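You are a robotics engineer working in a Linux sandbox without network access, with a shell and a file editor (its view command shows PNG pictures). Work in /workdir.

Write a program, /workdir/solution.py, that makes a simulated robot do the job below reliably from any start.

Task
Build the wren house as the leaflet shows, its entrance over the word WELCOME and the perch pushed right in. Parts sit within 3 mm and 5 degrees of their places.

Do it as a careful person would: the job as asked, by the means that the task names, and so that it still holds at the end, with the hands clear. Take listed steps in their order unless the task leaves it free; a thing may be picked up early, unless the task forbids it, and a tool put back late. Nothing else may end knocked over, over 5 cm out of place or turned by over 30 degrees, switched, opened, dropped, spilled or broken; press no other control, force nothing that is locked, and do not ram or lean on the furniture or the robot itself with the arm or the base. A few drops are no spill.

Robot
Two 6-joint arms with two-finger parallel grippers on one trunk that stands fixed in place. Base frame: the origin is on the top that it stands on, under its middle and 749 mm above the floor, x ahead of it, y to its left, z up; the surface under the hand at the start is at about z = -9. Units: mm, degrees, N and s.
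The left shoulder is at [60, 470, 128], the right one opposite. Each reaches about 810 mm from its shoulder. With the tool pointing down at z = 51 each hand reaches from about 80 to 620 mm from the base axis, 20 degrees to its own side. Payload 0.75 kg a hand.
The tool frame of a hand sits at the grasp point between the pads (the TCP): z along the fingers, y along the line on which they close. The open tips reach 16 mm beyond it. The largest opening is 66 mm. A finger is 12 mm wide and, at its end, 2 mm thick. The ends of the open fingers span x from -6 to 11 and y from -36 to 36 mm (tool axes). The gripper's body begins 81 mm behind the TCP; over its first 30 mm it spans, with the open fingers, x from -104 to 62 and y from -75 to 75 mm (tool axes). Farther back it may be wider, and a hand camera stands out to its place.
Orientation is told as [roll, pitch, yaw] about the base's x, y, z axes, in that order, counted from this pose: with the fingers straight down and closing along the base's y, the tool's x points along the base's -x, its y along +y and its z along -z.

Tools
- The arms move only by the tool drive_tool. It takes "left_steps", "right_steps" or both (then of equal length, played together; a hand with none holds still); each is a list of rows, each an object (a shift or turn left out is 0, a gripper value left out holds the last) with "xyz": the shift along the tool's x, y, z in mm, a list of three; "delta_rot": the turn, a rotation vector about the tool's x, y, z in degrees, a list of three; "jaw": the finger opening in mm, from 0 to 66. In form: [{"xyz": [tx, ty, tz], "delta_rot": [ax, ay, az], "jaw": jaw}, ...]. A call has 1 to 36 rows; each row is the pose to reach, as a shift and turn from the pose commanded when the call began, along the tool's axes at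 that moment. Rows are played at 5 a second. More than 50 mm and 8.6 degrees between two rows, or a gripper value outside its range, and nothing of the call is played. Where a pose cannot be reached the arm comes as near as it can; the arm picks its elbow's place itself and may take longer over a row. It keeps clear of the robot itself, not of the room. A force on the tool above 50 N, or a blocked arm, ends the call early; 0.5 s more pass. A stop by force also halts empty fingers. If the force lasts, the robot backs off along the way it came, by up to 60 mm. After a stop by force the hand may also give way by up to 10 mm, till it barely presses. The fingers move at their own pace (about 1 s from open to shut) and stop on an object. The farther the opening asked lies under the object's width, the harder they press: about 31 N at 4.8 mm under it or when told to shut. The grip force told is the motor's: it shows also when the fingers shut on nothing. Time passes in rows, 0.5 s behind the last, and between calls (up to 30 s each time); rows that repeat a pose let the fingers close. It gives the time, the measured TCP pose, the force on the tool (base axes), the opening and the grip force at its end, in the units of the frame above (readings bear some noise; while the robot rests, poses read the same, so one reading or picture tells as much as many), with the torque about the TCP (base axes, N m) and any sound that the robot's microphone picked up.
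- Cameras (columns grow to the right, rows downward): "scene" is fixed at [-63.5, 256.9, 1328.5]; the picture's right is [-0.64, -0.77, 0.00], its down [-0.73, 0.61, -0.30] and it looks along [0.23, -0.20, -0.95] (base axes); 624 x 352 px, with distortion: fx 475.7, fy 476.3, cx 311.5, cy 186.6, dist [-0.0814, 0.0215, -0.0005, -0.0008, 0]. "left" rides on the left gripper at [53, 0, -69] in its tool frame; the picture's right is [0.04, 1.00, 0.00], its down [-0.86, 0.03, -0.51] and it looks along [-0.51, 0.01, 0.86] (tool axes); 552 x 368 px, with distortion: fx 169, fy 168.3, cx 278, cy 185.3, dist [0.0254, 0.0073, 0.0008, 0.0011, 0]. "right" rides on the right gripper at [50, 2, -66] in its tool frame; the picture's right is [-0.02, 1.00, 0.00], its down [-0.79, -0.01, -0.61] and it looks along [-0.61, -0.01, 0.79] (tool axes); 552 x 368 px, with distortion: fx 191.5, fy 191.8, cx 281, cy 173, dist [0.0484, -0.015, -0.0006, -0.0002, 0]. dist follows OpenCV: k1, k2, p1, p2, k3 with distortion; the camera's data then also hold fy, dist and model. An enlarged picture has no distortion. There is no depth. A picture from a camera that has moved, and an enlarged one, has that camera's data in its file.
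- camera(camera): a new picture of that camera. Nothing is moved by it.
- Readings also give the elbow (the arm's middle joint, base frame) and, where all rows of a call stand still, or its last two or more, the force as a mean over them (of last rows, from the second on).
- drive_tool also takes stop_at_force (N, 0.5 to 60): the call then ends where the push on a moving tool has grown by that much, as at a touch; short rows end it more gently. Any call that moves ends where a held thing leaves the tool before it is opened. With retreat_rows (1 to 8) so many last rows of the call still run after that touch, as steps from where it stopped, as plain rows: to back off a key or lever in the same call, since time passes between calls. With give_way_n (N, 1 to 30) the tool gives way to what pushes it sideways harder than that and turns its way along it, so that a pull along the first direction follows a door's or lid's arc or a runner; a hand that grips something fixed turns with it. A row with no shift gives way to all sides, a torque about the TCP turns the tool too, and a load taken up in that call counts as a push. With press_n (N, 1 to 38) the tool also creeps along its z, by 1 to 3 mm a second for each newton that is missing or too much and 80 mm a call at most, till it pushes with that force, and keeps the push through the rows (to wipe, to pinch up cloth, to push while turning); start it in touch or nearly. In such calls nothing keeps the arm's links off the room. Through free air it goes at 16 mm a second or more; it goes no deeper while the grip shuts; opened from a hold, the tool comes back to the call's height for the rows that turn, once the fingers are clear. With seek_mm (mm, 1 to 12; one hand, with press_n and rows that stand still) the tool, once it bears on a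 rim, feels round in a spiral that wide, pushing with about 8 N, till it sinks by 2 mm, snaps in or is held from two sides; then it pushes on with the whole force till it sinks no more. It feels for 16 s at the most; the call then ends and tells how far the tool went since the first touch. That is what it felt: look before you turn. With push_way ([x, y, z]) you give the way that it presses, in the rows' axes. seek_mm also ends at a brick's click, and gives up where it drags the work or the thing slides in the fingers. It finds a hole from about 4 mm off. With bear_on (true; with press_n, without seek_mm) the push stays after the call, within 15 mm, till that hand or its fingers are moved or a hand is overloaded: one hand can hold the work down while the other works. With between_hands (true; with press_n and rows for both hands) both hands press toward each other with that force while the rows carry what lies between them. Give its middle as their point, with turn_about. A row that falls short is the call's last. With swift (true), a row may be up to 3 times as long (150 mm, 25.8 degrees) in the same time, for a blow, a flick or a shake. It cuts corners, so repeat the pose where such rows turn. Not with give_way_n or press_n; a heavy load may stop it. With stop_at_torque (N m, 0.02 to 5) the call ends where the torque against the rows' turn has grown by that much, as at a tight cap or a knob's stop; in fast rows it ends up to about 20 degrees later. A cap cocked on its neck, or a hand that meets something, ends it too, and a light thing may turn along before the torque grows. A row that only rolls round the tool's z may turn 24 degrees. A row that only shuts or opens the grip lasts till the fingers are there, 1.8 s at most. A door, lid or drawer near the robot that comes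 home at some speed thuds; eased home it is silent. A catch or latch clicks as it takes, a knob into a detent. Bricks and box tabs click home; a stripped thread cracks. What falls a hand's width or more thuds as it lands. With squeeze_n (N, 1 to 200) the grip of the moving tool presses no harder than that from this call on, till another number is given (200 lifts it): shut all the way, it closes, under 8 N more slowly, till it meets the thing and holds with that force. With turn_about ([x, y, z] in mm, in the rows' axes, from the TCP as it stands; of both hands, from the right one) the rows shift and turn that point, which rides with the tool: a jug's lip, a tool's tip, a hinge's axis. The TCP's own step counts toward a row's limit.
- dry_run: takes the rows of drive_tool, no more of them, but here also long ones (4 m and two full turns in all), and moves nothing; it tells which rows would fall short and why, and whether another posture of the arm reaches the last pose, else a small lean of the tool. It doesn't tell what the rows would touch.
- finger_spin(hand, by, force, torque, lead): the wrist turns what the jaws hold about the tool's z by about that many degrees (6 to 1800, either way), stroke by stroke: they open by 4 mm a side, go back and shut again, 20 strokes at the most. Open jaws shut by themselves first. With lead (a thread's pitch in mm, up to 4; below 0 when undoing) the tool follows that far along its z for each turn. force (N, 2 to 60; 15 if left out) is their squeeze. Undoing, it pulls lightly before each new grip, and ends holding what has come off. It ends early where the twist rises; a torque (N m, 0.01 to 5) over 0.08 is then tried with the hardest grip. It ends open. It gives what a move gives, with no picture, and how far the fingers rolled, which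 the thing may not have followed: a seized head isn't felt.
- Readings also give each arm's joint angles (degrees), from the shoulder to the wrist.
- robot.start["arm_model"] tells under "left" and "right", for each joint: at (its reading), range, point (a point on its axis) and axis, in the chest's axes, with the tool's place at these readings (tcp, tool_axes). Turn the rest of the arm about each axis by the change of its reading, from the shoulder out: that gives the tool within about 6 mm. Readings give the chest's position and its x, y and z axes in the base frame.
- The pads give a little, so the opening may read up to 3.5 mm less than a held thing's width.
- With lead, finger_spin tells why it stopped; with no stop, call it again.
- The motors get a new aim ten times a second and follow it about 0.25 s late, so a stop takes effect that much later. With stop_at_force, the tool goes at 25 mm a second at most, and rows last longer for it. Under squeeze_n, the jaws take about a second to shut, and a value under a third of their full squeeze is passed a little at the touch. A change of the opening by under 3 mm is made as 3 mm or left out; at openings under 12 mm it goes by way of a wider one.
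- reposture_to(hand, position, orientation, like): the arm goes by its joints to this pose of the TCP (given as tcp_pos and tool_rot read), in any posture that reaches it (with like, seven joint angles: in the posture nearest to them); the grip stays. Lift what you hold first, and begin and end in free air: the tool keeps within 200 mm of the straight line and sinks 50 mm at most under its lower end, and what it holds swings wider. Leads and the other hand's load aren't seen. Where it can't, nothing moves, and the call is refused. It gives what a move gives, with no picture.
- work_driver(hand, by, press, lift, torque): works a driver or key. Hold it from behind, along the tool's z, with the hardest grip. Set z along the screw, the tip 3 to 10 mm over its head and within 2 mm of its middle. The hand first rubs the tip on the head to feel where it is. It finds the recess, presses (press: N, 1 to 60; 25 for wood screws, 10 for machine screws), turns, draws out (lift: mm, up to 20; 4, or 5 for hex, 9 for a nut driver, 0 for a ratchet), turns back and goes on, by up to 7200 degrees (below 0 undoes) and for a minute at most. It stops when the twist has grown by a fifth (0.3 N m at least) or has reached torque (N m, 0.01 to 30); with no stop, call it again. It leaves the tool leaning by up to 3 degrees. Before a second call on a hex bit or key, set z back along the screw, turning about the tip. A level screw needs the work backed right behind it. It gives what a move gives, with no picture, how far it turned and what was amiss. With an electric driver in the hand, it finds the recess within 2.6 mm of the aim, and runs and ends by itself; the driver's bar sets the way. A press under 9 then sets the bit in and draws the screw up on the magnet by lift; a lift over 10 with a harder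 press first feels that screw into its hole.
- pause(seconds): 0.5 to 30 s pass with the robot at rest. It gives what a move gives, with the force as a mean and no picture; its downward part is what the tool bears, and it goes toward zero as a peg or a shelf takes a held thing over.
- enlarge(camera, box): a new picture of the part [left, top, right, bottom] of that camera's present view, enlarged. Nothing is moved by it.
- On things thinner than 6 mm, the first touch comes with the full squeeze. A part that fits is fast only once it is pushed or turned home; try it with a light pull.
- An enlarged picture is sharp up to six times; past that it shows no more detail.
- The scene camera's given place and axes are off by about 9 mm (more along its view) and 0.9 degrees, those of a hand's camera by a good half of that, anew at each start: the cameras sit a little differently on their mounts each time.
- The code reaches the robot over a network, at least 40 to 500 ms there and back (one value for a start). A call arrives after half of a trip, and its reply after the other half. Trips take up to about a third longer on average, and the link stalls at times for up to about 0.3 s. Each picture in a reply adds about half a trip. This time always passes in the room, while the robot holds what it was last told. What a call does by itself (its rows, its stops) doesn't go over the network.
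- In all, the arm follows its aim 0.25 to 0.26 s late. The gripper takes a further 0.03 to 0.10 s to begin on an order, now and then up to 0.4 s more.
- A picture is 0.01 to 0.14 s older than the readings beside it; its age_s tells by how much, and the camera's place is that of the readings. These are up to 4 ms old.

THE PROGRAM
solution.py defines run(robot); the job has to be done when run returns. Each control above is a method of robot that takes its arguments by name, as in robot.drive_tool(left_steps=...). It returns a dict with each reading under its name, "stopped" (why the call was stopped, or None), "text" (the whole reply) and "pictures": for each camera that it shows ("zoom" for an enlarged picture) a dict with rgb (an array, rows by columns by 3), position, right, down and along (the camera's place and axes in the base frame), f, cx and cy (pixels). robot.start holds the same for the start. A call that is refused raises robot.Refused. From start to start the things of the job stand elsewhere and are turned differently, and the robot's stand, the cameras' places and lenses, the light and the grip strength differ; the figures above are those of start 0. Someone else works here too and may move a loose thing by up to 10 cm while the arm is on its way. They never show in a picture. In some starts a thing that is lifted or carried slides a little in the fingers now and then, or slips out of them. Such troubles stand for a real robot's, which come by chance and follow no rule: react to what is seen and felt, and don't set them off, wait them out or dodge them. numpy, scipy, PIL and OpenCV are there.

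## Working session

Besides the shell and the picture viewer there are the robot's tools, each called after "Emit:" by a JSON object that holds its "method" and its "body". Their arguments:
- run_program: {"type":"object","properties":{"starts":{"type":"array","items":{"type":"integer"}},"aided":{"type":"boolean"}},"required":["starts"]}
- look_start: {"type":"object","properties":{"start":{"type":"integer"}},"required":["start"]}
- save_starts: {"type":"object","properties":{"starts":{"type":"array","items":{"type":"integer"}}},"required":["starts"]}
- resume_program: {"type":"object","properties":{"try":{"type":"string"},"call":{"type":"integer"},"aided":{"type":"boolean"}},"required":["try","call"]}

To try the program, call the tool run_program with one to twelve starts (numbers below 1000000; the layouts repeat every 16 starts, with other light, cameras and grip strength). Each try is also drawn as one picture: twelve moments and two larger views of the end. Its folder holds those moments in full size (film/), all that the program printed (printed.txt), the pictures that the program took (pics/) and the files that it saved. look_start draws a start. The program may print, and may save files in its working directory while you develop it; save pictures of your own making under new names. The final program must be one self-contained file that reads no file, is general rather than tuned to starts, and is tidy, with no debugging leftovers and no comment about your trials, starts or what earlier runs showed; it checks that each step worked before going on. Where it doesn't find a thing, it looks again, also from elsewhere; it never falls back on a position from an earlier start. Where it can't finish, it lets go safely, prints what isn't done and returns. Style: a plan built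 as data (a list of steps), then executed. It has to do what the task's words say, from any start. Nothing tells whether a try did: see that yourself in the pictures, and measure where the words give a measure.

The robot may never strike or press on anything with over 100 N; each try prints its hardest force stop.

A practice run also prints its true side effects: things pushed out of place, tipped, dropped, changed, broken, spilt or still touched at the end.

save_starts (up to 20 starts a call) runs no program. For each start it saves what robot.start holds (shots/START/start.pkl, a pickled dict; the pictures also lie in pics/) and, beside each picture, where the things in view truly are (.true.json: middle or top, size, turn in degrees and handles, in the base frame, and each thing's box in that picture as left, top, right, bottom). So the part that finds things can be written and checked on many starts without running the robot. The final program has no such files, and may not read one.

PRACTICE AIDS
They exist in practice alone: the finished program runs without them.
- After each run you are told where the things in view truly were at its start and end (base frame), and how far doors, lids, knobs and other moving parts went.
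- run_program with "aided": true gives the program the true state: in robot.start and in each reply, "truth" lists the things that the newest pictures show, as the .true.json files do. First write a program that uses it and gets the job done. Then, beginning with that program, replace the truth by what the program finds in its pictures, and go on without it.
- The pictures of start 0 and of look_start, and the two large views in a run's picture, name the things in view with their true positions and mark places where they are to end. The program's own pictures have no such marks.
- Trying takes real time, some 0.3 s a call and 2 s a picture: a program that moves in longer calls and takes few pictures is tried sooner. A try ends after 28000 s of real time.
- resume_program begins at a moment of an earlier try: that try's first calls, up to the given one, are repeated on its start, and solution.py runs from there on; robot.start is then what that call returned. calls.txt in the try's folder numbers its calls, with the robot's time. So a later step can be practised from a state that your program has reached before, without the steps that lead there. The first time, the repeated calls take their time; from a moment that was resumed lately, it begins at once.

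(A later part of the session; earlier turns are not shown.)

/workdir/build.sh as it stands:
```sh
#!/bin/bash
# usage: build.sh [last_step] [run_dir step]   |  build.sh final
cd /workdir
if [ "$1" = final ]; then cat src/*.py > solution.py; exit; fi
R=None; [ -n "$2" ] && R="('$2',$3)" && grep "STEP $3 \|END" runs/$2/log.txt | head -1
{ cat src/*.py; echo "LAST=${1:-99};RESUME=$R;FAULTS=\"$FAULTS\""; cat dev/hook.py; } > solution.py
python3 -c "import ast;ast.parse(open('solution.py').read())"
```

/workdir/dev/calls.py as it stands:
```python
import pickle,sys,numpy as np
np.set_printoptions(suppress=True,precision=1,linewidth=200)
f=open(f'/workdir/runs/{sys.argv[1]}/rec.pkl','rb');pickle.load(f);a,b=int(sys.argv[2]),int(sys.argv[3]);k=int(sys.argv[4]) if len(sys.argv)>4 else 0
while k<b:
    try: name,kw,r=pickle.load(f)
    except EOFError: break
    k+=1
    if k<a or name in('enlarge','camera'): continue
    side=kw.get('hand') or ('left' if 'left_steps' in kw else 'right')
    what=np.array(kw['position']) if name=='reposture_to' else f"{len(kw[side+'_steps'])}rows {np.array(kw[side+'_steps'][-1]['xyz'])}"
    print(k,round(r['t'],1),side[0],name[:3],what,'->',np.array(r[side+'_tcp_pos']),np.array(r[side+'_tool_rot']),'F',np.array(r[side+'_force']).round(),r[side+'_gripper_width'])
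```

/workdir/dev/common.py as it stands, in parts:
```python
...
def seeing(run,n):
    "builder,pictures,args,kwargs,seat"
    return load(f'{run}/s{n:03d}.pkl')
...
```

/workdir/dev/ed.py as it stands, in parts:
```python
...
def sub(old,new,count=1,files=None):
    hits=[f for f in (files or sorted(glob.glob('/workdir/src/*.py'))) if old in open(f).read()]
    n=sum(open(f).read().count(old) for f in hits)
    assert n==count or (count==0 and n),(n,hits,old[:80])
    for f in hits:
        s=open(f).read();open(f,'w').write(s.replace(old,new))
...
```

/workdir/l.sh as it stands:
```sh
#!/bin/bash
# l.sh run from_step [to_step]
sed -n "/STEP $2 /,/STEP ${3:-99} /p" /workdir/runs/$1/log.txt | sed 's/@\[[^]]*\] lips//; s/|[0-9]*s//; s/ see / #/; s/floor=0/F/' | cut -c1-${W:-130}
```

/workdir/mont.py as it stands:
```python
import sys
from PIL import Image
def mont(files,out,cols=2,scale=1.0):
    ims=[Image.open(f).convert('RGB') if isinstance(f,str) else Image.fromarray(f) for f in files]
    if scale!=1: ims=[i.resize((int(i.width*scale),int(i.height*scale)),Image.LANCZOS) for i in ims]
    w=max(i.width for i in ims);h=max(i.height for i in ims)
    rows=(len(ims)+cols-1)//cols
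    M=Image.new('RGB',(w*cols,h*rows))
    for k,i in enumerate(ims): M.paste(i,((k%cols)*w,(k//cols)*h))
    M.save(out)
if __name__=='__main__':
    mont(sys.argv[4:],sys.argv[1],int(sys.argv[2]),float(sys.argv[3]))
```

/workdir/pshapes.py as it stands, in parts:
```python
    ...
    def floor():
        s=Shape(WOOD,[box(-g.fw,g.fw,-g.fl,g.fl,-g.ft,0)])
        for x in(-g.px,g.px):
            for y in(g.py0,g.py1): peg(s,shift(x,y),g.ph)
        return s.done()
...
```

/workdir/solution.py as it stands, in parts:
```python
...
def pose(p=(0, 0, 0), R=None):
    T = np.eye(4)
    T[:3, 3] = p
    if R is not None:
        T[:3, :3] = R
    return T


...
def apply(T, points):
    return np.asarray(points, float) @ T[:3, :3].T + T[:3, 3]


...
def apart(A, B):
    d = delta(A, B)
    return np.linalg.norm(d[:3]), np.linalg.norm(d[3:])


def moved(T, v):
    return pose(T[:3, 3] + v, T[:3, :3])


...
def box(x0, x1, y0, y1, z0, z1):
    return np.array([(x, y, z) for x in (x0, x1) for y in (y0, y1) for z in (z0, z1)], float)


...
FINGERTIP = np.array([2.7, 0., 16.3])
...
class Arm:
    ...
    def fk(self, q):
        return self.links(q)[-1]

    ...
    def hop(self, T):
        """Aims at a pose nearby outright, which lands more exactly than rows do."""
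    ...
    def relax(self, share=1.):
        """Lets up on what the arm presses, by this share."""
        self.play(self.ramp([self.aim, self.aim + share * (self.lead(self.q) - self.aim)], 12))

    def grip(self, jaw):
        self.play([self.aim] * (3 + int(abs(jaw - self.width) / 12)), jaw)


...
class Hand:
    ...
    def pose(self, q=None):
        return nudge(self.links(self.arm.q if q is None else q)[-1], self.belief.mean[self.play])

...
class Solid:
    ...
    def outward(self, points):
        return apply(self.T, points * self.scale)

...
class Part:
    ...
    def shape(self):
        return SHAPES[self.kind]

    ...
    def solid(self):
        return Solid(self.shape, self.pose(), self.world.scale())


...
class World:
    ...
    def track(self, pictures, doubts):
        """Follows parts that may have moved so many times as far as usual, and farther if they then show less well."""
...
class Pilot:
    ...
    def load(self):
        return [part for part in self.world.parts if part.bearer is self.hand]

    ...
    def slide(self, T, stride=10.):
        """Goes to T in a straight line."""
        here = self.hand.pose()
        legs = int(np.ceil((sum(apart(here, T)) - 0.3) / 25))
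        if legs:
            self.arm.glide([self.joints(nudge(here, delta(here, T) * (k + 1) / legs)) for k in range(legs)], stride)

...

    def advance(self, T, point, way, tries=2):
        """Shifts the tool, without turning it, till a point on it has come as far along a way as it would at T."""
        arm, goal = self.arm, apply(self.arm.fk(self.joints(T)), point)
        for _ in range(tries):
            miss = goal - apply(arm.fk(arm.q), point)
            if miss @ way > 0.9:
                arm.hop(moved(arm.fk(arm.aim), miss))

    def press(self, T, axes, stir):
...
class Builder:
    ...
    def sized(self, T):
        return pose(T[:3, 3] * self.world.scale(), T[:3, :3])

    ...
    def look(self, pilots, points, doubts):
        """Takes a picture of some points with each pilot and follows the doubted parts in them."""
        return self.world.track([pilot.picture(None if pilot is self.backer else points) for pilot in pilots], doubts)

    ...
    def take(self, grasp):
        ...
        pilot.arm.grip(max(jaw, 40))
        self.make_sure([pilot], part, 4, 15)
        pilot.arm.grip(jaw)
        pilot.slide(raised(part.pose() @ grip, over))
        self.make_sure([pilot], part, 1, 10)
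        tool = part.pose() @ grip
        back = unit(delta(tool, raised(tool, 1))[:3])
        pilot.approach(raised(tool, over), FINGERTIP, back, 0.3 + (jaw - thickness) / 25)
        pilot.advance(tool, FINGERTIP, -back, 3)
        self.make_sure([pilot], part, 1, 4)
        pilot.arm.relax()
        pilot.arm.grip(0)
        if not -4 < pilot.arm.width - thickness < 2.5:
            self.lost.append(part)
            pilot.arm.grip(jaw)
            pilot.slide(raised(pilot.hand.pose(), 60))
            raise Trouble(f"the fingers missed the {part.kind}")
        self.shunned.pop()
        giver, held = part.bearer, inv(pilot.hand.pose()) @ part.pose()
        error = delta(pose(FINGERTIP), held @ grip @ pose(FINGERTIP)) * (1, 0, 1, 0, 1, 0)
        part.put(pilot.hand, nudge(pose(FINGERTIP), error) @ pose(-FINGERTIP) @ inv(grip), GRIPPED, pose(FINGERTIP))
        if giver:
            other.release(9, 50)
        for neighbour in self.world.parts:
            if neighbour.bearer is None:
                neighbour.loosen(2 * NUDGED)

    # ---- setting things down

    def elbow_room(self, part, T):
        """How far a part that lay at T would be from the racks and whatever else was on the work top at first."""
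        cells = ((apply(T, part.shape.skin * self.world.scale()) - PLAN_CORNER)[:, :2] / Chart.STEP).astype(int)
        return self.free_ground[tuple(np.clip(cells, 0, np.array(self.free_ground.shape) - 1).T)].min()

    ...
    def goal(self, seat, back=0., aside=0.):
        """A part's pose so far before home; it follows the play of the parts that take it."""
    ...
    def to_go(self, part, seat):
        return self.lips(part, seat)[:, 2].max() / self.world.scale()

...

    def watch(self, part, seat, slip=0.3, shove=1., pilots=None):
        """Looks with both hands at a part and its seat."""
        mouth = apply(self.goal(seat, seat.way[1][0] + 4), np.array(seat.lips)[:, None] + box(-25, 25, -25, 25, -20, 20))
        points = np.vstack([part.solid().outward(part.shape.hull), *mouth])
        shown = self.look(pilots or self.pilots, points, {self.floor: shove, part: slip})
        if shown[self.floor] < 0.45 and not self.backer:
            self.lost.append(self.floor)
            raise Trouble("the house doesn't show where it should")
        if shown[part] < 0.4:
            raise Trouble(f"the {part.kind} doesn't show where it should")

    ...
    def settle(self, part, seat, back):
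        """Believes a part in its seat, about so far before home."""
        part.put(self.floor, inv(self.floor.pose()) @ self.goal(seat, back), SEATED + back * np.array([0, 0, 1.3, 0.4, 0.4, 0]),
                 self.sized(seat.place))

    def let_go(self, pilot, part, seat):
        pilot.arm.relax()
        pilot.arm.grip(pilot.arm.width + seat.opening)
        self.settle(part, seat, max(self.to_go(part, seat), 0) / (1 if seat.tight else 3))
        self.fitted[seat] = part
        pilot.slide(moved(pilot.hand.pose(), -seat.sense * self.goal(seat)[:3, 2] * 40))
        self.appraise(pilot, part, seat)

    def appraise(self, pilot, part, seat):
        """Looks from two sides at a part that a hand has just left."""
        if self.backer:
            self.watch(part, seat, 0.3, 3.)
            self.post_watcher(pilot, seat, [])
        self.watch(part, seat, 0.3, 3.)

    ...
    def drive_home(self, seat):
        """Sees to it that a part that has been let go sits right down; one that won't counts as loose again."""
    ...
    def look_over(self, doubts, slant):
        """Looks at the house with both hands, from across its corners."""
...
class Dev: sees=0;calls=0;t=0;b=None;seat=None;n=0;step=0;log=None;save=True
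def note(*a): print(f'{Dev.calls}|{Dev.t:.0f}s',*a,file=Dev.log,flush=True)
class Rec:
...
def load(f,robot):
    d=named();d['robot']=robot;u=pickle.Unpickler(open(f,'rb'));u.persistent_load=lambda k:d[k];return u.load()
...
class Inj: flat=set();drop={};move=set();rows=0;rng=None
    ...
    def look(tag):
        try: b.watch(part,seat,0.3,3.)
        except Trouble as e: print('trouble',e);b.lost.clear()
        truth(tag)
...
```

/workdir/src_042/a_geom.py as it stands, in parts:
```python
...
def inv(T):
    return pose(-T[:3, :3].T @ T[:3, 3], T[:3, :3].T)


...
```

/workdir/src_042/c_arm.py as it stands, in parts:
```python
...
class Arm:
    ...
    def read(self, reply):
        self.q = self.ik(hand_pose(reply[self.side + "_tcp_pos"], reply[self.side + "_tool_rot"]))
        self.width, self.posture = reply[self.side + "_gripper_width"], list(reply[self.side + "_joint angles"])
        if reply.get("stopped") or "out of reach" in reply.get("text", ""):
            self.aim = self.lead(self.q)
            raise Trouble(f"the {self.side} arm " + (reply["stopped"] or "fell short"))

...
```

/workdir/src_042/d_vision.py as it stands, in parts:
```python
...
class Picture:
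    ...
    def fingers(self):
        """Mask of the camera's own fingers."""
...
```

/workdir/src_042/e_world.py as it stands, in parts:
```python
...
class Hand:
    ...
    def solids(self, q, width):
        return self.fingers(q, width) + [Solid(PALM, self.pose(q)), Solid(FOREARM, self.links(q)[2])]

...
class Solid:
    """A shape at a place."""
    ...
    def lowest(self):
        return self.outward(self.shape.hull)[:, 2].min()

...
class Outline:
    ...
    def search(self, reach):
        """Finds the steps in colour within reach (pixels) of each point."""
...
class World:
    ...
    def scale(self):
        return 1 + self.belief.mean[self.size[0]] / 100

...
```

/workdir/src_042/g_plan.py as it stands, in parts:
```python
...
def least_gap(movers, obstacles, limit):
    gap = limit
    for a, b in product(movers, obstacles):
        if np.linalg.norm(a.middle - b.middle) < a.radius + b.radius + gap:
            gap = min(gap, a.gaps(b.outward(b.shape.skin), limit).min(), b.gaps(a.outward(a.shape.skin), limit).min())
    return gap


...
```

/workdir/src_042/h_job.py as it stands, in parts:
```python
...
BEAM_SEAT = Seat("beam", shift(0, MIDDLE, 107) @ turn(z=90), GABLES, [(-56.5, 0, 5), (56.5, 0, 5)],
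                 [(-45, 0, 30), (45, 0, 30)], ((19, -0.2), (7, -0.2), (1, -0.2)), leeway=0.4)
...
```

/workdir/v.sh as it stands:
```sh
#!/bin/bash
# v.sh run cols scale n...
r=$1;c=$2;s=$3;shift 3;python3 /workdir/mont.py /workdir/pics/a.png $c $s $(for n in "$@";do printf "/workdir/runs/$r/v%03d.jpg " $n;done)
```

View /workdir/pics/a.png

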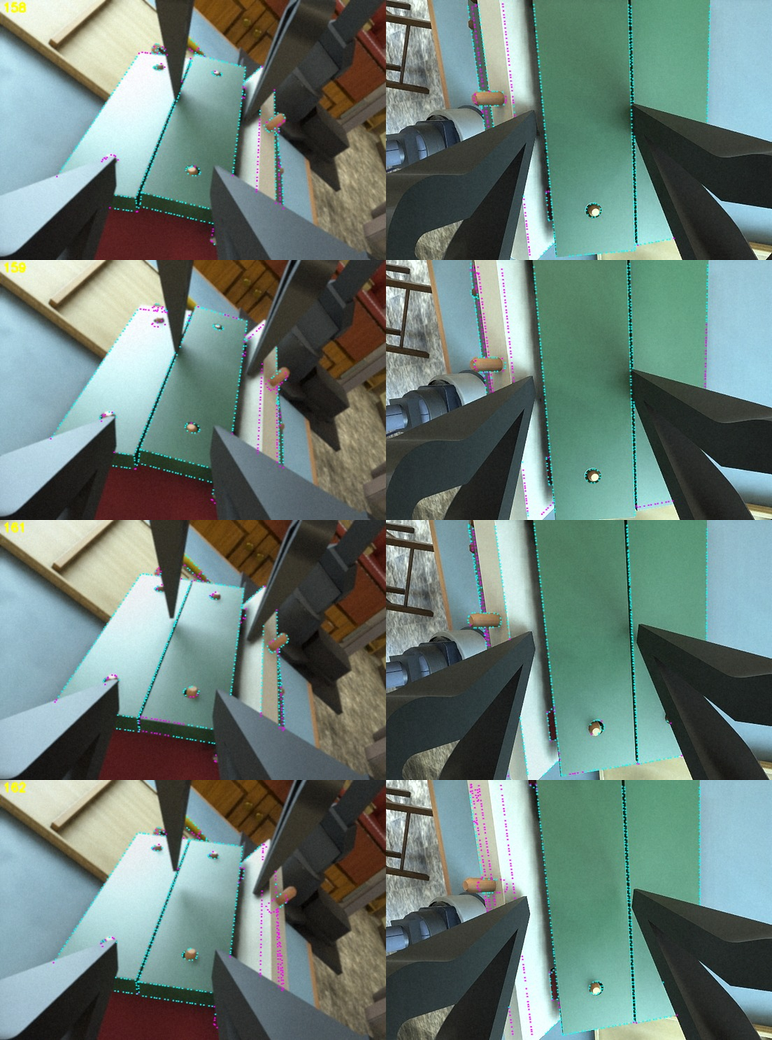

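```bash
cd /workdir/dev && cat ed.py && python3 - <<'P'
from ed import *
sub('''    def watch(self, part, seat, slip=0.3, shove=1., pilots=None):
        """Looks with both hands at a part and its seat."""
        mouth = apply(self.goal(seat, seat.way[1][0] + 4), np.array(seat.lips)[:, None] + box(-25, 25, -25, 25, -20, 20))
        points = np.vstack([part.solid().outward(part.shape.hull), *mouth])
        shown = self.look(pilots or self.pilots, points, {self.floor: shove, part: slip})
''','''    def glance(self, part, seat, slip, shove, pilots=None):
        """Looks with both hands at a part and its seat."""
        mouth = apply(self.goal(seat, seat.way[1][0] + 4), np.array(seat.lips)[:, None] + box(-25, 25, -25, 25, -20, 20))
        points = np.vstack([part.solid().outward(part.shape.hull), *mouth])
        return self.look(pilots or self.pilots, points, {self.floor: shove, part: slip})

    def watch(self, part, seat, slip=0.3, shove=1., pilots=None):
        """A glance in which both the house and the part have to show."""
        shown = self.glance(part, seat, slip, shove, pilots)
''')
sub('''        pilot.arm.relax()
        pilot.arm.grip(pilot.arm.width + seat.opening)
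        self.settle(part, seat, max(self.to_go(part, seat), 0) / (1 if seat.tight else 3))
        self.fitted[seat] = part
        pilot.slide(moved(pilot.hand.pose(), -seat.sense * self.goal(seat)[:3, 2] * 40))
        self.appraise(pilot, part, seat)
''','''        pilot.arm.relax()
        tool, jaw = pilot.hand.pose(), pilot.arm.width + seat.opening
        pilot.arm.grip(jaw)
        self.settle(part, seat, max(self.to_go(part, seat), 0) / (1 if seat.tight else 3))
        self.fitted[seat] = part
        if seat.tilt:
            self.work_free(pilot, part, seat, tool, jaw)
        pilot.slide(moved(pilot.hand.pose(), -seat.sense * self.goal(seat)[:3, 2] * 40))
        self.appraise(pilot, part, seat)

    def work_free(self, pilot, part, seat, tool, jaw):
        """A fingertip that sticks in the seam would lift the roof, so the fingers are spread till the slat drops and stays down."""
        for rise, wider in ((0, 5), (12, 8), (12, 11)):
            pilot.slide(moved(tool, self.goal(seat)[:3, 2] * rise))
            shown = self.glance(part, seat, 0.5, 3.)
            if min(shown[part], shown[self.floor]) < 0.45 or self.to_go(part, seat) > 1.5:
                pilot.slide(tool)
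                pilot.arm.grip(jaw + wider)
                pilot.arm.grip(jaw)
                self.settle(part, seat, 2)
            elif rise:
                break
''')
sub('''    def advance(self, T, point, way, tries=2):''','''    def advance(self, T, point, way, tries=3):''')
sub('''        for _ in range(tries):
            miss = goal - apply(arm.fk(arm.q), point)
            if miss @ way > 0.9:
                arm.hop(moved(arm.fk(arm.aim), miss))
''','''        for done in range(tries):
            miss = goal - apply(arm.fk(arm.q), point)
            if miss @ way > 0.9:
                arm.hop(moved(arm.fk(arm.aim), miss * (0.6 if done else 1)))
''')
sub('''pilot.advance(tool, FINGERTIP, -back, 3)''','''pilot.advance(tool, FINGERTIP, -back, 4)''')
P
cd .. && cat > dev/x173.py <<'P'

def run(robot):
    Dev.log=open('log.txt','w');robot=Rec(robot)
    (b,pictures,a,k,seat),Dev.calls,Dev.n=load('/workdir/runs/042_start173/s157.pkl',robot)
    Dev.b=b;Dev.seat=seat;Dev.step=12
    b.world.track(pictures,*a,**k)
    p=b.right;part=p.load()[0];arm=p.arm
    b.let_go(p,part,seat)
    b.drive_home(seat)
    b.look_over({b.floor:3},0.7)
    note('OFF',' '.join('%s %.1f/%.1f'%(p.kind[:3],*apart(p.pose()@pose(p.shape.middle),b.floor.pose()@b.sized(s.place)@pose(p.shape.middle))) for s,p in b.fitted.items()))
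P
./build.sh; cat dev/x173.py >> solution.py; W=190 ./l.sh 042_start177 14 | grep -v lean | tail -52 | head -44
```

```text
import glob
def sub(old,new,count=1,files=None):
    hits=[f for f in (files or sorted(glob.glob('/workdir/src/*.py'))) if old in open(f).read()]
    n=sum(open(f).read().count(old) for f in hits)
    assert n==count or (count==0 and n),(n,hits,old[:80])
    for f in hits:
        s=open(f).read();open(f,'w').write(s.replace(old,new))
def between(a,b,new,files=None):
    "replace from a (inclusive) up to b (exclusive)"
    hits=[f for f in (files or sorted(glob.glob('/workdir/src/*.py'))) if a in open(f).read()]
    assert len(hits)==1,(hits,a)
    s=open(hits[0]).read();assert s.count(a)==1,a
    i=s.index(a);j=s.index(b,i+len(a)) if b else len(s)
    open(hits[0],'w').write(s[:i]+new+s[j:])
HOOK=['/workdir/dev/hook.py']
852 #180 F.86 perch=0.87  [1. 0.7 18.4] ang [-0.3 -0.1 -0.2] d[0. 0. -0. -0.3 0.4 0.4]
858 #181 F.83 perch=0.89  [-0.1 0.4 19.3] ang [-0.7 -0.5 -0.4] d[0.1 0. -0.2 -0.2 -0. 0.3]
862 #182 F.85 perch=0.87  [0.6 -0.2 19.1] ang [-0. -0. 0.1] d[0.2 0.1 -0.3 -0.2 -0.1 0.3]
870 #183 F.86 perch=0.90  [0.5 -0.1 18.4] ang [0.1 -0.1 0.1] d[0.2 0.1 -0.3 -0.1 -0. 0.2]
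874 #184 F.87 perch=0.83  [0.2 -0.1 13.4] ang [0.7 0.5 0.1] d[0.2 0. -0.3 -0.2 0.8 0.3]
877 #185 F.96 perch=0.83  [0.2 -0.1 13.3] ang [1.2 0.5 -0. ] d[0.1 0.1 -0.2 -0.1 1.2 0.1]
880 #186 F.96 perch=0.83  [0.4 -0.3 13.3] ang [1.6 1.1 0. ] d[0.1 0. -0.1 -0.2 1.8 0.3]
883 #187 F.97 perch=0.83  [0.4 -0.4 13.1] ang [1.9 1. -0. ] d[0. 0. 0. -0.1 2. 0.1]
886 #188 F.97 perch=0.84  [0.7 -0.8 12.6] ang [2.5 1.4 0. ] d[0.1 -0. -0.1 -0.2 2.7 0.3]
889 #189 F.97 perch=0.81  [0.4 -0.3 12.2] ang [1.9 1.4 0.3] d[0. 0. -0. -0.1 2.2 0.2]
892 #190 F.97 perch=0.81  [0.1 -0.3 10.4] ang [2. 1.1 -0.1] d[0. -0. -0. -0.1 2.1 0.2]
895 #191 F.96 perch=0.82  [0.1 -0.4 9.4] ang [2.1 1.4 -0.1] d[-0. -0. 0.1 -0.1 2.3 0.1]
898 #192 F.97 perch=0.87  [-0.2 -0.3 5.5] ang [1.7 1.1 -0. ] d[-0. 0.1 -0. -0. 1.7 0. ]
901 #193 F.94 perch=0.75  [-0.4 -0.2 3.6] ang [1.6 0.6 0. ] d[-0. 0.1 0. 0. 1.4 -0. ]
904 #194 F.95 perch=0.85  [-0.1 -0.5 0.4] ang [2.5 1.2 -0.1] d[-0.2 0. 0.3 -0.2 2.6 0.2]
907 #195 F.93 perch=0.82  [0.3 -1.2 -0.5] ang [2.5 0.9 -0. ] d[0.4 0.2 -0.5 -0. 2.4 0. ]
910 #196 F.91 perch=0.83  [1.3 -2.7 -0.6] ang [2.9 1.1 0. ] d[1.1 0.2 -1.4 0.3 2.7 -0.4]
921 #197 WWF.81 perch=0.81  [0.9 -1.1 -2.9] ang [-0.6 -0.8 -0. ] d[1.1 -1.3 4. -0.6 -0.8 -0. ]
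926 #198 WWF.81 perch=0.65  [0.1 -0.9 -3.3] ang [0.2 -0.3 0. ] d[0.2 -0.4 4.2 0.2 -0.3 -0. ]
926 letgo
926 STEP 15 look the house over real 1901 cpu 174
934 #199 F.86 @[256.4 4.2 15.5 -0.1]
940 #200 F.83 @[256.4 4. 15.5 -0.2]
940 TROUBLE the perch sits 4.5 mm and 0.4 degrees off
950 #201 F.87 @[256. 3.7 15.5 -0.2]
956 #202 F.83 @[256.3 3.9 15.4 -0.2]
956 TROUBLE the perch sits 5.0 mm and 0.3 degrees off
966 #203 F.87 @[256.1 3.8 15.4 -0.2]
972 #204 F.83 @[256.4 3.7 15.4 -0.2]
972 TROUBLE the perch sits 5.4 mm and 0.2 degrees off
982 #205 F.86 @[256.1 3.9 15.4 -0.2]
988 #206 F.84 @[256.4 3.8 15.3 -0.2]
988 TROUBLE the perch sits 5.5 mm and 0.2 degrees off
998 #207 F.86 @[256. 3.8 15.4 -0.2]
1004 #208 F.84 @[256.4 3.8 15.3 -0.2]
1004 TROUBLE the perch sits 5.6 mm and 0.3 degrees off
1014 #209 F.87 @[256.3 3.6 15.3 -0.2]
1020 #210 F.84 @[256.5 3.8 15.3 -0.2]
1020 TROUBLE the perch sits 5.6 mm and 0.5 degrees off
1030 #211 F.87 @[256.1 3.7 15.3 -0.2]
1036 #212 F.84 @[256.3 3.8 15.2 -0.2]
1036 TROUBLE the perch sits 5.6 mm and 0.6 degrees off
1046 #213 F.87 @[256.3 3.6 15.3 -0.2]
1052 #214 F.84 @[256.4 3.5 15.3 -0.2]
```

Emit:
{"method": "resume_program", "body": {"try": "042_start173", "call": 756}}

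```text
start 173: the program crashed; ended at 939 s after 50 calls; force stops 0; side effects: none; picture: runs/044_start173/film.png
truly, at the start (base frame, mm): wren house floor middle [369.0, 15.0, 15.0], turned -93.0 degrees; entrance gable middle [401.0, 307.0, 71.0], turned 91.0 degrees; plain gable middle [468.0, 308.0, 71.0], turned -89.0 degrees; side board middle [327.0, 372.0, 28.0], turned 91.0 degrees; side board middle [329.0, 239.0, 28.0], turned 92.0 degrees; side board middle [265.0, 371.0, 28.0], turned -89.0 degrees; side board middle [267.0, 238.0, 28.0], turned -89.0 degrees; roof slat middle [433.0, -111.0, 18.0], turned -69.0 degrees; roof slat middle [428.0, -193.0, 18.0], turned 90.0 degrees; roof slat middle [444.0, -267.0, 18.0], turned -90.0 degrees; roof slat middle [459.0, -339.0, 18.0], turned 79.0 degrees; ridge beam middle [264.0, -193.0, 28.0], turned 92.0 degrees; chimney pot middle [312.0, -190.0, 25.0], turned -31.0 degrees; perch middle [275.0, -357.0, 12.0], turned 83.0 degrees; roof rack middle [379.0, -233.0, 6.0], turned -89.0 degrees; wall rack middle [364.0, 307.0, 9.0], turned -89.0 degrees
truly, at the end (base frame, mm): wren house floor middle [258.0, 34.0, 15.0], turned 2.0 degrees; entrance gable middle [259.0, -8.0, 81.0], turned 2.0 degrees; plain gable middle [256.0, 108.0, 81.0], turned -178.0 degrees; side board middle [314.0, 52.0, 80.0], turned 92.0 degrees; side board middle [313.0, 52.0, 38.0], turned 92.0 degrees; side board middle [201.0, 48.0, 38.0], turned -88.0 degrees; side board middle [202.0, 48.0, 80.0], turned 92.0 degrees; roof slat middle [192.0, 48.0, 111.0], turned 2.0 degrees; roof slat middle [288.0, 52.0, 135.0], turned -178.0 degrees; roof slat middle [227.0, 50.0, 135.0], turned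 2.0 degrees; roof slat middle [323.0, 52.0, 111.0], turned 2.0 degrees; ridge beam middle [249.0, 49.0, 160.0], turned -85.0 degrees; chimney pot middle [313.0, -191.0, 25.0], turned -31.0 degrees; perch middle [276.0, -359.0, 13.0], turned 83.0 degrees; roof rack middle [380.0, -235.0, 6.0], turned -89.0 degrees; wren house leaflet middle [634.0, 41.0, 131.0], turned -89.0 degrees
Traceback (most recent call last):
  File "solution.py", line 2365, in run
    b.drive_home(seat)
    ~~~~~~~~~~~~^^^^^^
  File "solution.py", line 2068, in drive_home
    raise Trouble(f"the {part.kind} won't go home")
<run_path>.Trouble: the slat won't go home
```

```bash
cd /workdir; cut -c1-200 runs/044_start173/log.txt; ./v.sh 044_start173 1 0.7 159 160 161 162; cd dev; python3 calls.py 044_start173 1 25
```

```text
756|0s see 157 floor=0.75 slat=0.93 @[252.5 32.4 14.3 0. ] lips [0. 0.5 4.5] [0.3 0.5 4.7] ang [0.1 -8.7 -0.2] d[0.1 -0.3 0.9 0.1 -3.4 0. ]
761|854s see 158 floor=0.84 slat=0.94 @[253.1 33.1 14.4 0.3] lips [0.4 0.2 2. ] [0.6 0.2 2.3] ang [0.1 -6.5 -0.1] d[0.7 0.1 0.5 0.1 -6.5 -0.3]
767|860s see 159 Wfloor=0.82 slat=0.90 @[258.7 32.3 16. 0.8] lips [-0.5 -0.2 -0.2] [-0.7 -0.2 -0.4] ang [-0.1 0.1 0.1] d[0.1 -0.2 -2.3 -0. 0.1 -0.3]
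770|864s see 160 WWfloor=0.52 slat=0.91 @[270.8 25.8 18.5 5.4] lips [-0. 0.1 10.8] [0.7 -0.3 1.2] ang [-4.7 1. -0.4] d[0. 0.1 3.6 -4.7 1. -0.7]
770|864s letgo
776|885s grip 0.0
782|894s see 161 WWfloor=0.47 slat=0.79 @[269.6 28.1 18.3 5.4] lips [-0.2 1.9 11.1] [1.1 1.6 3.3] ang [-3.8 0.5 -0.7] d[0. 0.3 1.6 -3.7 9.5 -1.3]
782|894s tamp
787|904s grip 0.0
790|911s urge 1
794|916s see 162 WWfloor=0.55 slat=0.90 @[263.2 32.9 18.2 1.3] lips [0.4 -0.6 11. ] [0.5 -1.1 0.5] ang [-5.1 0.3 -0.1] d[-0.1 -0.8 0.2 -5. 9.4 -0.9]
794|916s tamp
799|926s grip 0.0
802|933s urge 2
806|938s see 163 WWfloor=0.49 slat=0.94 @[264.1 32.1 17.9 2.3] lips [4.2 0.1 -4.3] [0.6 -0. -0.4] ang [1.9 0.3 1.7] d[1.4 -0.3 -7.8 1.8 9.3 1.6]
806|938s tamp
806|938s TROUBLE the slat won't go home
1 850.9 r dri 3rows [-2.2  6.3  4.1] -> [285.4  27.  144.9] [ -28.3   19.7 -101. ] F [-3. -4. -2.] 40.4
2 852.5 r dri 3rows [0. 0. 0.] -> [284.8  27.6 146.4] [ -28.4   19.8 -101.1] F [7. 9. 5.] 44.5
3 853.7 r dri 3rows [-4.2  4.   6.4] -> [284.6  27.4 145.6] [ -28.5   19.8 -101.1] F [-5. -7.  2.] 44.2
6 856.0 r dri 4rows [ 4.  -4.2 -7. ] -> [284.5  27.2 145.8] [ -28.5   19.7 -101. ] F [-4. -6. -3.] 44.5
7 857.7 r dri 3rows [0. 0. 0.] -> [285.6  27.3 146.8] [ -28.7   19.7 -101.5] F [7. 8. 5.] 50.9
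8 859.1 r dri 3rows [0. 0. 0.] -> [283.9  27.8 147.4] [ -28.7   19.8 -101.2] F [3. 4. 2.] 45.8
9 860.5 r dri 4rows [ 3.5  7.  -5.9] -> [288.8  28.4 149.1] [ -28.4   19.3 -100.8] F [-12. -14.  -6.] 45.9
12 864.1 r dri 7rows [ 15.    4.1 -29.5] -> [312.7  30.3 181.5] [ -28.4   19.4 -100.9] F [-13. -15.  -6.] 44.9
15 871.5 r dri 20rows [-68.6  38.9 -71.8] -> [364.2 -61.2 204.6] [62.1 23.  26. ] F [0. 0. 4.] 44.9
16 872.2 r rep [364.8 -60.8 208.9] -> [364.5 -61.  204.1] [62.1 23.  26. ] F [-1. -1.  3.] 44.9
17 880.3 l dri 36rows [ 43.5  15.8 135.5] -> [316.1  42.3 185.7] [   9.6  -31.8 -158.3] F [-10.  11.  -5.] 29.2
18 882.5 l dri 8rows [ 0.8 25.7  0.9] -> [328.5  19.8 188.5] [ 18.   -8.8 155.8] F [-10.  12.  -5.] 29.2
19 883.3 l rep [328.5  18.  196.4] -> [328.9  19.3 188.8] [ 18.   -8.7 155.7] F [-11.  14.  -6.] 29.2
20 885.2 l dri 5rows [0. 0. 0.] -> [328.7  19.7 189. ] [ 17.9  -8.8 155.5] F [-11.  14.  -6.] 0.0
21 887.6 l dri 9rows [-14.1   2.4  16.9] -> [313.   17.6 165.4] [ 17.9  -9.  155.4] F [ 12. -17.   3.] 0.0
22 889.1 l dri 5rows [-4.4 -0.2 12.7] -> [311.3  19.  162.4] [ 18.5  -7.9 156. ] F [ 12. -13.   8.] 0.0
23 891.1 l dri 7rows [ 19.8  -3.5 -30.3] -> [329.2  19.6 188.6] [ 18.1  -8.5 155.8] F [-11.  14.  -6.] 0.0
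24 894.3 l dri 6rows [0. 0. 0.] -> [329.5  19.2 187.9] [ 18.1  -8.4 155.9] F [  8. -10.   5.] 40.0
```

View /workdir/pics/a.png

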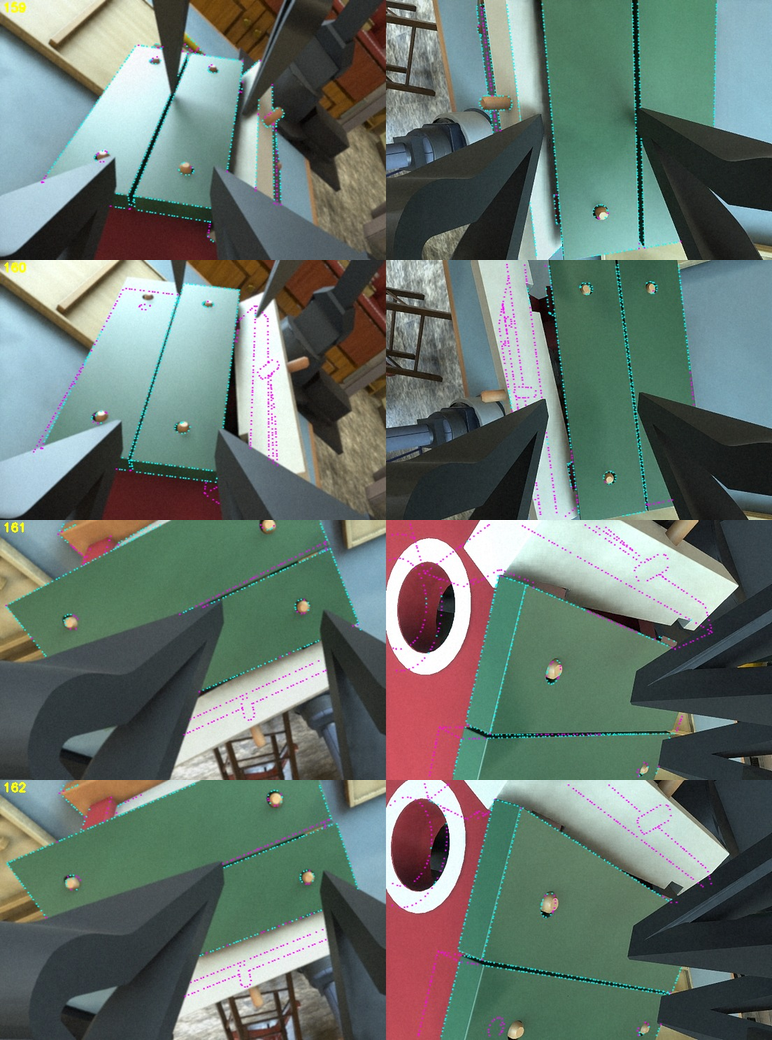

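```bash
cd /workdir && ./s.sh 041 | cut -c1-200; ./s.sh 042 | cut -c1-200; cp src_042/h_job.py src/h_job.py; cd dev; python3 - <<'P'
from ed import *
sub('''pilot.advance(tool, FINGERTIP, -back, 3)''','''pilot.advance(tool, FINGERTIP, -back, 4)''')
P
cat > t_low.py <<'P'
import sys,re,glob
from common import *
for d in sorted(glob.glob('/workdir/runs/04[12]*')):
    t=open(d+'/log.txt').read();out=[]
    for st in (11,12):
        m=re.search(rf'STEP {st} .*?(letgo|house doesn)',t,re.S)
        if not m: continue
        n=int(re.findall(r'see (\d+) .*lips',m.group(0))[-2])
        (b,pictures,a,k,seat),_,_=S.load(f'{d}/s{n:03d}.pkl',None)
        b.world.track(pictures,*a,**k)
        p=[p for p in b.pilots if p.load()][0];part=p.load()[0]
        lows=sorted(S.Solid(f.shape,S.inv(b.goal(seat))@f.T).lowest() for f in p.solids()[:2])
        out.append('%.1f low %.1f %.1f (top %.1f)'%(b.to_go(part,seat),*lows,9*b.world.scale()))
    print(d[-3:],' | '.join(out),flush=True)
P
cat common.py | head -30
```

```text
145: |4T|5X|6w|7ww|8u|14www|15 OFF boa0.4/2.8 per1.4/0.8
147: |1w[floor isn't where it was][right hand finds no place to look from][refind]|3w|4w|14ww|15 OFF pla1.4/0.5 per1.7/3.8
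148: |3ww|5w|6w|7X|12w|14wwT|15 OFF boa0.9/1.6 boa1.4/1.2 per1.3/2.5
149: |3w|7wwT|8uX|14ww|15 OFF 
151: |3ww|14www|15 OFF boa1.5/0.3 sla1.4/0.3
152: |5X|6w|8XuX|9[STOPPED stopped in row 8 (right hand): held thing left t][right arm stopped in row 8 (right hand): hel][refind]|10w|14w|15 OFF boa1.1/1.6 sla1.4/0.1
154: |1w[floor isn't where it was][left hand finds no place to look from][refind]|3w|5w|8X|10X|14w|15 OFF 
156: |1w|8X|14wXw|15 OFF boa1.4/0.8 sla1.4/0.2
158: |3w|7w|8X|10w|14wwww|15 OFF boa1.8/0.8 boa1.5/0.5 per1.4/0.2
160: |3ww|5w|10ww|12wwu|14wwww|15 OFF boa0.5/1.7 boa1.5/0.4
162: |13u|14ww|15 OFF 
166: |3w|4ww|5X|8X|11w|13w|14w[fingers missed perch][refind]wwww|15 OFF pla1.5/0.5 boa1.5/0.5 boa1.5/0.7 per1.4/0.2
169: |1w[floor isn't where it was][left hand finds no place to look from][refind]|2w|3w|4T|5[STOPPED stopped in row 8 (left hand): held thing left th][left arm stopped in row 8 (left hand): held ][ref
171: |1w[STOPPED stopped in row 16 (right hand): held thing left ][right arm stopped in row 16 (right hand): he][left hand finds no place to look from][refind]|7w|10ww|11ww|14www|15 OFF 
173: |1w|4w|7Xw|8X|10ww|11w|12w[house doesn't show where it should][floor is lost][a place is out of left hand's reach][floor is lost][SOUND heard: thud, thud][SOUND heard: thud][floor is lost]
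175: |3w|4wX|8uX|13w[pot isn't where it was][refind]|14w|15 OFF boa1.4/0.8 boa1.4/0.6
177: |1w|4w|5X|6w|7X|14ww|15[perch sits 4.5 mm and 0.4 degrees off][perch sits 5.0 mm and 0.3 degrees off][perch sits 5.4 mm and 0.2 degrees off][perch sits 5.5 mm and 0.2 degrees off][perch sits 5.6 
178: |5X|13w[pot isn't where it was][refind]|14ww|15 OFF 
179: |1w|4w|5w|14wwww|15 OFF boa0.7/1.6
181: |0[not found: perch]|1w|3w|5wXX|14ww|15 OFF boa1.7/0.1
183: |1w|2w|3w|4w|5ww|6w|7w|14wwwwwT|15 OFF pla1.4/0.4 boa1.6/0.7 sla1.5/0.4
184: |3w|5w|6w|14www|15 OFF boa0.9/1.9 boa1.7/0.8 per1.3/2.3
188: |3w|5X|6w|8XuXuX|10ww|14w|15 OFF 
190: |4w|5[STOPPED stopped in row 6 (left hand): held thing left th][left arm stopped in row 6 (left hand): held ][refind]w|7ww|8uXw|10w|14wX|15 OFF boa1.4/1.4 per1.0/1.8
import os
os.environ['OPENBLAS_NUM_THREADS']='1'
import pickle,glob,sys,json,time,types
sys.path.insert(0,'/workdir')
for _f in sorted(glob.glob('/workdir/src/*.py')): exec(compile(open(_f).read(),_f,'exec'))
np.set_printoptions(suppress=True,linewidth=200,precision=2)
cv2.setNumThreads(1)
def tile(ims,out,cols,scale=1):
    h=max(i.shape[0] for i in ims);w=max(i.shape[1] for i in ims);rows=-(-len(ims)//cols);M=np.zeros((rows*h,cols*w,3),np.uint8)
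    for k,i in enumerate(ims):
        if i.ndim==2:i=i[...,None]
        M[k//cols*h:k//cols*h+i.shape[0],k%cols*w:k%cols*w+i.shape[1]]=i
    if scale!=1:M=cv2.resize(M,None,fx=scale,fy=scale,interpolation=cv2.INTER_AREA if scale<1 else cv2.INTER_CUBIC)
    cv2.imwrite('/workdir/pics/'+out+'.png',M[...,::-1])
def fakerobot(n): return types.SimpleNamespace(start=pickle.load(open(f'/workdir/shots/{n}/start.pkl','rb')))
KIND={'wren house floor':'floor','entrance gable':'entrance gable','plain gable':'plain gable','side board':'board','roof slat':'slat','ridge beam':'beam','chimney pot':'pot','perch':'perch'}
def truth_parts(n):
    from lay import things
    ts=things(n%16);d={t['name']:np.array(t['size']) for t in ts}
    s=(d['wren house floor'][:2].sum()+d['roof slat'][1]+d['ridge beam'][0])/660;out=[]
    for t in ts:
        k=KIND.get(t['name'])
        if not k: continue
        R=rot(z=t['yaw'])
        if k=='perch': R=R@rot(x=-90)
        out.append((k,pose(np.array(t['centre'])-R@SHAPES[k].middle*s,R)))
    return out,s
def survey_pics(w,n,cols=(4,5),run='012'):
    L=pickle.load(open(f'/workdir/runs/{run}_start{n}/survey.pkl','rb'))
    for h in w.hands: h.arm.q=h.arm.ik(hand_pose((290,500*h.arm.sign,230),(0,0,0)))
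```

```bash
cd /workdir/dev && sed -n '30,80p' common.py; cat t41.py
```

```text
    for h in w.hands: h.arm.q=h.arm.ik(hand_pose((290,500*h.arm.sign,230),(0,0,0)))
    return [[Picture(l[c],*(w.hands if l[0]=='left' else w.hands[::-1])) for c in cols] for l in L]
def overlay(w,pic,z=1):
    im=cv2.resize(pic.rgb,None,fx=z,fy=z,interpolation=cv2.INTER_CUBIC)
    for o in w.outlines([pic],w.parts):
        o.search(4)
        for u,h in zip(o.uv,o.hits()): cv2.circle(im,tuple(np.round(((u+.5)*z-.5)*16).astype(int)),14,(0,255,255) if h>.5 else (255,0,255),-1,cv2.LINE_AA,4)
    return im
def _set(s,d):
    s.__dict__.update(d);s.rgb=cv2.imdecode(s.__dict__.pop('png'),1);s.smooth=cv2.GaussianBlur(s.rgb.astype(np.float32),(0,0),0.8)
Picture.__setstate__=_set
def load(f):
    d={'c'+k:v for k,v in globals().items() if isinstance(v,type)}
    d.update({'s'+k:v for k,v in SHAPES.items()},TR=TRUNK,SH=SHOULDER,LE=LEAFLET,robot=None);d.update({'p%d'%k:s.seat for k,s in enumerate(PLAN) if s.seat})
    u=pickle.Unpickler(open('/workdir/runs/'+f,'rb'));u.persistent_load=lambda k:d[k];return u.load()[0]
def seeing(run,n):
    "builder,pictures,args,kwargs,seat"
    return load(f'{run}/s{n:03d}.pkl')
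def pic_data(f):
    d=json.load(open(f));d['rgb']=cv2.imread(f[:-4]+'png')[...,::-1];return d
def redo_survey(run):
    "fresh builder whose tour() returns the saved survey pictures"
    start=pickle.load(open(f'/workdir/runs/{run}/rec.pkl','rb'))
    b=Builder(types.SimpleNamespace(start=start));w=b.world
    for h in w.hands: h.arm.q=h.arm.ik(hand_pose((290,500*h.arm.sign,230),(0,0,0)))
    fs=sorted(glob.glob(f'/workdir/runs/{run}/pics/*.json'),key=lambda f:int(os.path.basename(f).split('_')[0]))[3:39]
    pics=[Picture(pic_data(f),*(w.hands if k<18 else w.hands[::-1])) for k,f in enumerate(fs)]
    b.tour=lambda:pics
    return b,pics
from common import *
import re
def carry(b,pics,b2):
    "bind pictures of a later dump to builder b"
    for h,h2 in zip(b.world.hands,b2.world.hands):
        h.arm.q,h.arm.width=h2.arm.q,h2.arm.width
        for p in pics:
            if p.hand is h2: p.hand=h
for d in sorted(glob.glob('/workdir/runs/'+sys.argv[1]+'*')):
    run=os.path.basename(d);L=open(d+'/log.txt').read().split('STEP 14')[1]
    ns=[int(x) for x in re.findall(r' see (\d+)',L.split('STEP 15')[0])][-2:]+[int(x) for x in re.findall(r' see (\d+)',L.split('STEP 15')[1])]
    b=None;out=run[-3:]
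    for n in ns:
        b2,pics,a,k,seat=seeing(run,n);b=b or b2;carry(b,pics,b2)
        doubts={b.world.parts[b2.world.parts.index(p)]:v for p,v in a[0].items()}
        sh=b.world.track(pics,doubts);p=b.fitted[PERCH_SEAT]
        out+=' | %.2f %s %s'%(sh[p],b.lips(p,PERCH_SEAT)[0].round(1),rotvec(inv(b.goal(PERCH_SEAT))@p.pose())[:2].round(1))
    print(' '.join(out.split()))
```

```bash
cd /workdir/dev && cat > t_low.py <<'P'
import re
from common import *
for d in sorted(glob.glob('/workdir/runs/'+sys.argv[1]+'*')):
    t=open(d+'/log.txt').read();out=[]
    for st in (11,12):
        m=re.search(rf'STEP {st} .*?(letgo|house doesn)',t,re.S)
        if not m: continue
        n=int(re.findall(r'see (\d+) .*lips',m.group(0))[-2])
        b,pictures,a,k,seat=seeing(os.path.basename(d),n)
        b.world.track(pictures,*a,**k)
        p=[p for p in b.pilots if p.load()][0];part=p.load()[0]
        lows=sorted(Solid(f.shape,inv(b.goal(seat))@f.T).lowest() for f in p.solids()[:2])
        gap=least_gap(p.hand.fingers(p.arm.q,p.arm.width+5.5),[b.fitted[BEAM_SEAT].solid()],8.)
        out.append('%.1f low %.1f over %.1f beam %.1f'%(b.to_go(part,seat),lows[0],lows[1]-9*b.world.scale(),gap))
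    print(d[-3:],'%.2f'%b.world.scale(),' | '.join(out),flush=True)
P
python3 t_low.py 041 > /tmp/a & python3 t_low.py 042; wait; cat /tmp/a
```

```text
169 1.08 8.1 low 3.5 over -0.4 beam 1.8 | 8.0 low 5.6 over 2.7 beam 2.2
171 1.00 8.2 low 10.7 over 7.9 beam 4.5 | 8.8 low 6.4 over 3.3 beam 2.9
173 1.04 8.0 low 6.8 over 4.1 beam 4.2 | 4.5 low 2.3 over -0.6 beam 1.4
175 0.99 8.1 low 2.6 over -0.7 beam 1.7 | 8.5 low 2.4 over -0.4 beam 1.7
177 1.02 7.7 low 1.5 over -0.9 beam 1.2 | 8.6 low 2.0 over -0.6 beam 1.5
178 1.01 8.2 low 2.1 over -0.8 beam 1.6 | 8.6 low 4.9 over 2.2 beam 2.7
179 1.05 8.3 low 0.8 over -1.5 beam 0.6 | 8.5 low 3.7 over 0.7 beam 1.9
181 0.95 9.7 low 5.0 over 2.6 beam 1.9 | 7.0 low 3.7 over 0.7 beam 1.4
183 1.08 8.8 low 3.4 over 0.7 beam 2.4 | 8.1 low 3.3 over 0.3 beam 1.4
184 0.95 8.3 low 3.5 over 0.6 beam 1.9 | 9.6 low 3.3 over 0.9 beam 2.1
188 0.96 5.6 low 0.6 over -1.2 beam 0.5 | 9.1 low 1.8 over -0.6 beam 1.4
190 1.07 8.0 low 3.8 over 0.9 beam 2.9 | 8.1 low 2.9 over -0.1 beam 2.2
145 1.02 8.3 low 2.2 over -0.5 beam 1.2 | 8.0 low 2.9 over 0.3 beam 1.2
147 1.05 7.7 low 2.1 over 0.0 beam 2.3 | 8.6 low 3.8 over 0.5 beam 1.9
148 0.94 7.4 low 2.2 over -0.1 beam 1.3 | 8.7 low 6.2 over 3.6 beam 2.3
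149 0.95 7.9 low 1.9 over -0.6 beam 0.9 | 8.0 low 3.5 over 0.8 beam 1.2
151 1.08 8.7 low 2.7 over -0.4 beam 2.4 | 9.0 low 3.6 over 0.1 beam 2.5
152 0.95 8.2 low 3.4 over 0.7 beam 2.2 | 7.7 low 5.2 over 2.5 beam 2.3
154 1.00 7.9 low 5.0 over 2.5 beam 2.3 | 8.5 low 3.6 over 0.7 beam 1.9
156 0.96 7.5 low 2.7 over 0.3 beam 1.4 | 8.2 low 3.1 over 0.9 beam 1.1
158 1.07 8.3 low 3.2 over -0.1 beam 2.8 | 7.5 low 5.5 over 3.2 beam 3.3
160 1.01 7.8 low 2.7 over 0.7 beam 1.7 | 7.8 low 0.1 over -2.7 beam 0.5
162 1.01 7.9 low 2.3 over -0.8 beam 1.6 | 8.0 low 2.6 over -0.3 beam 0.9
166 1.00 8.0 low 2.4 over -0.1 beam 2.3 | 8.0 low 3.1 over 0.3 beam 2.3
```

```bash
cd /workdir; cat slides.sh; for r in 034 037 038 039 040 041 042; do ./slides.sh $r 2>/dev/null | cut -c1-200 | grep ':' ; done | head -70; ls runs | cut -d_ -f1 | uniq -c | tail -14
```

```text
#!/bin/bash
for d in /workdir/runs/$1*; do python3 - $d <<'E'
import sys,re,numpy as np
out=[];last=None
for l in open(sys.argv[1]+'/log.txt'):
    w=l.split()
    if len(w)<3 or '|' not in w[0]: continue
    t=float(w[0].split('|')[1][:-1])
    if w[1]=='STEP': step=w[2];last=None
    if w[1]=='grip': last=np.zeros(6) if last is None else last;t0=t
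    if w[1]=='letgo': last=None
    if 'left the' in l and w[1]=='STOPPED': out.append(f'{step}:DROP@{t-t0:.0f}s')
    m=re.search(r' d\[(.*?)\]',l)
    if m and last is not None:
        d=np.array(m.group(1).split(),float)
        if (d-last)[2]>2.2: out.append(f'{step}:{(d-last)[2]:.1f}mm/{(d-last)[4]:.0f}deg@{t-t0:.0f}s')
        last=d
if out: print(sys.argv[1].split('/')[-1],' '.join(out))
E
done
037_start118 14:2.8mm/-1deg@2s
037_start121 14:2.9mm/2deg@39s 14:6.1mm/-3deg@25s 14:6.7mm/-2deg@22s 14:2.6mm/3deg@28s 14:3.2mm/7deg@31s
037_start123 2:6.3mm/0deg@13s 4:2.4mm/1deg@12s
037_start125 3:3.6mm/0deg@20s 5:2.8mm/-8deg@15s 7:3.8mm/1deg@20s 14:3.2mm/-6deg@99s
037_start130 2:3.1mm/0deg@14s 7:4.2mm/1deg@26s 10:2.8mm/0deg@18s 11:4.5mm/-0deg@13s
037_start138 3:9.9mm/-8deg@32s 3:6.4mm/16deg@52s
037_start143 14:2.4mm/16deg@117s
037_start96 5:2.5mm/-3deg@2s
039_start121 14:4.8mm/18deg@477s 14:3.2mm/3deg@29s
041_start145 2:4.8mm/-0deg@13s 9:4.8mm/-1deg@19s 10:4.6mm/-1deg@17s
041_start148 3:22.5mm/-0deg@2s 12:3.0mm/-5deg@20s
041_start152 2:5.5mm/0deg@13s 6:3.5mm/-3deg@15s 7:5.3mm/-0deg@19s 9:DROP@3s 12:2.3mm/-4deg@24s
041_start158 10:5.5mm/1deg@22s
041_start166 4:6.0mm/-0deg@3s 10:4.2mm/1deg@16s 14:3.1mm/-0deg@102s
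042_start169 5:DROP@3s 8:6.2mm/-1deg@55s 8:2.7mm/0deg@61s 12:4.3mm/0deg@24s 14:11.4mm/-1deg@124s
042_start171 1:DROP@8s 5:2.3mm/4deg@16s 10:3.7mm/1deg@27s 10:2.9mm/0deg@38s 11:5.4mm/-0deg@16s 12:3.1mm/-0deg@14s
042_start173 6:2.4mm/-3deg@2s 6:3.5mm/2deg@12s 7:3.5mm/-4deg@2s 8:5.4mm/1deg@18s 11:5.1mm/1deg@11s 12:16.5mm/-3deg@50s
042_start177 2:6.0mm/-0deg@13s 9:6.5mm/-1deg@19s 14:5.4mm/-4deg@109s
042_start181 2:3.4mm/-2deg@16s
042_start183 2:19.7mm/0deg@2s 5:2.9mm/3deg@3s 6:3.7mm/-0deg@15s 6:5.8mm/0deg@27s
042_start184 14:3.9mm/-2deg@76s
042_start188 7:3.1mm/-4deg@3s
042_start190 5:DROP@2s 8:3.8mm/0deg@67s
      6 031
      6 032
     10 033
      1 034
      1 035
      6 036
     12 037
      1 038
      1 039
      1 040
     12 041
     12 042
      1 043
      1 044
```

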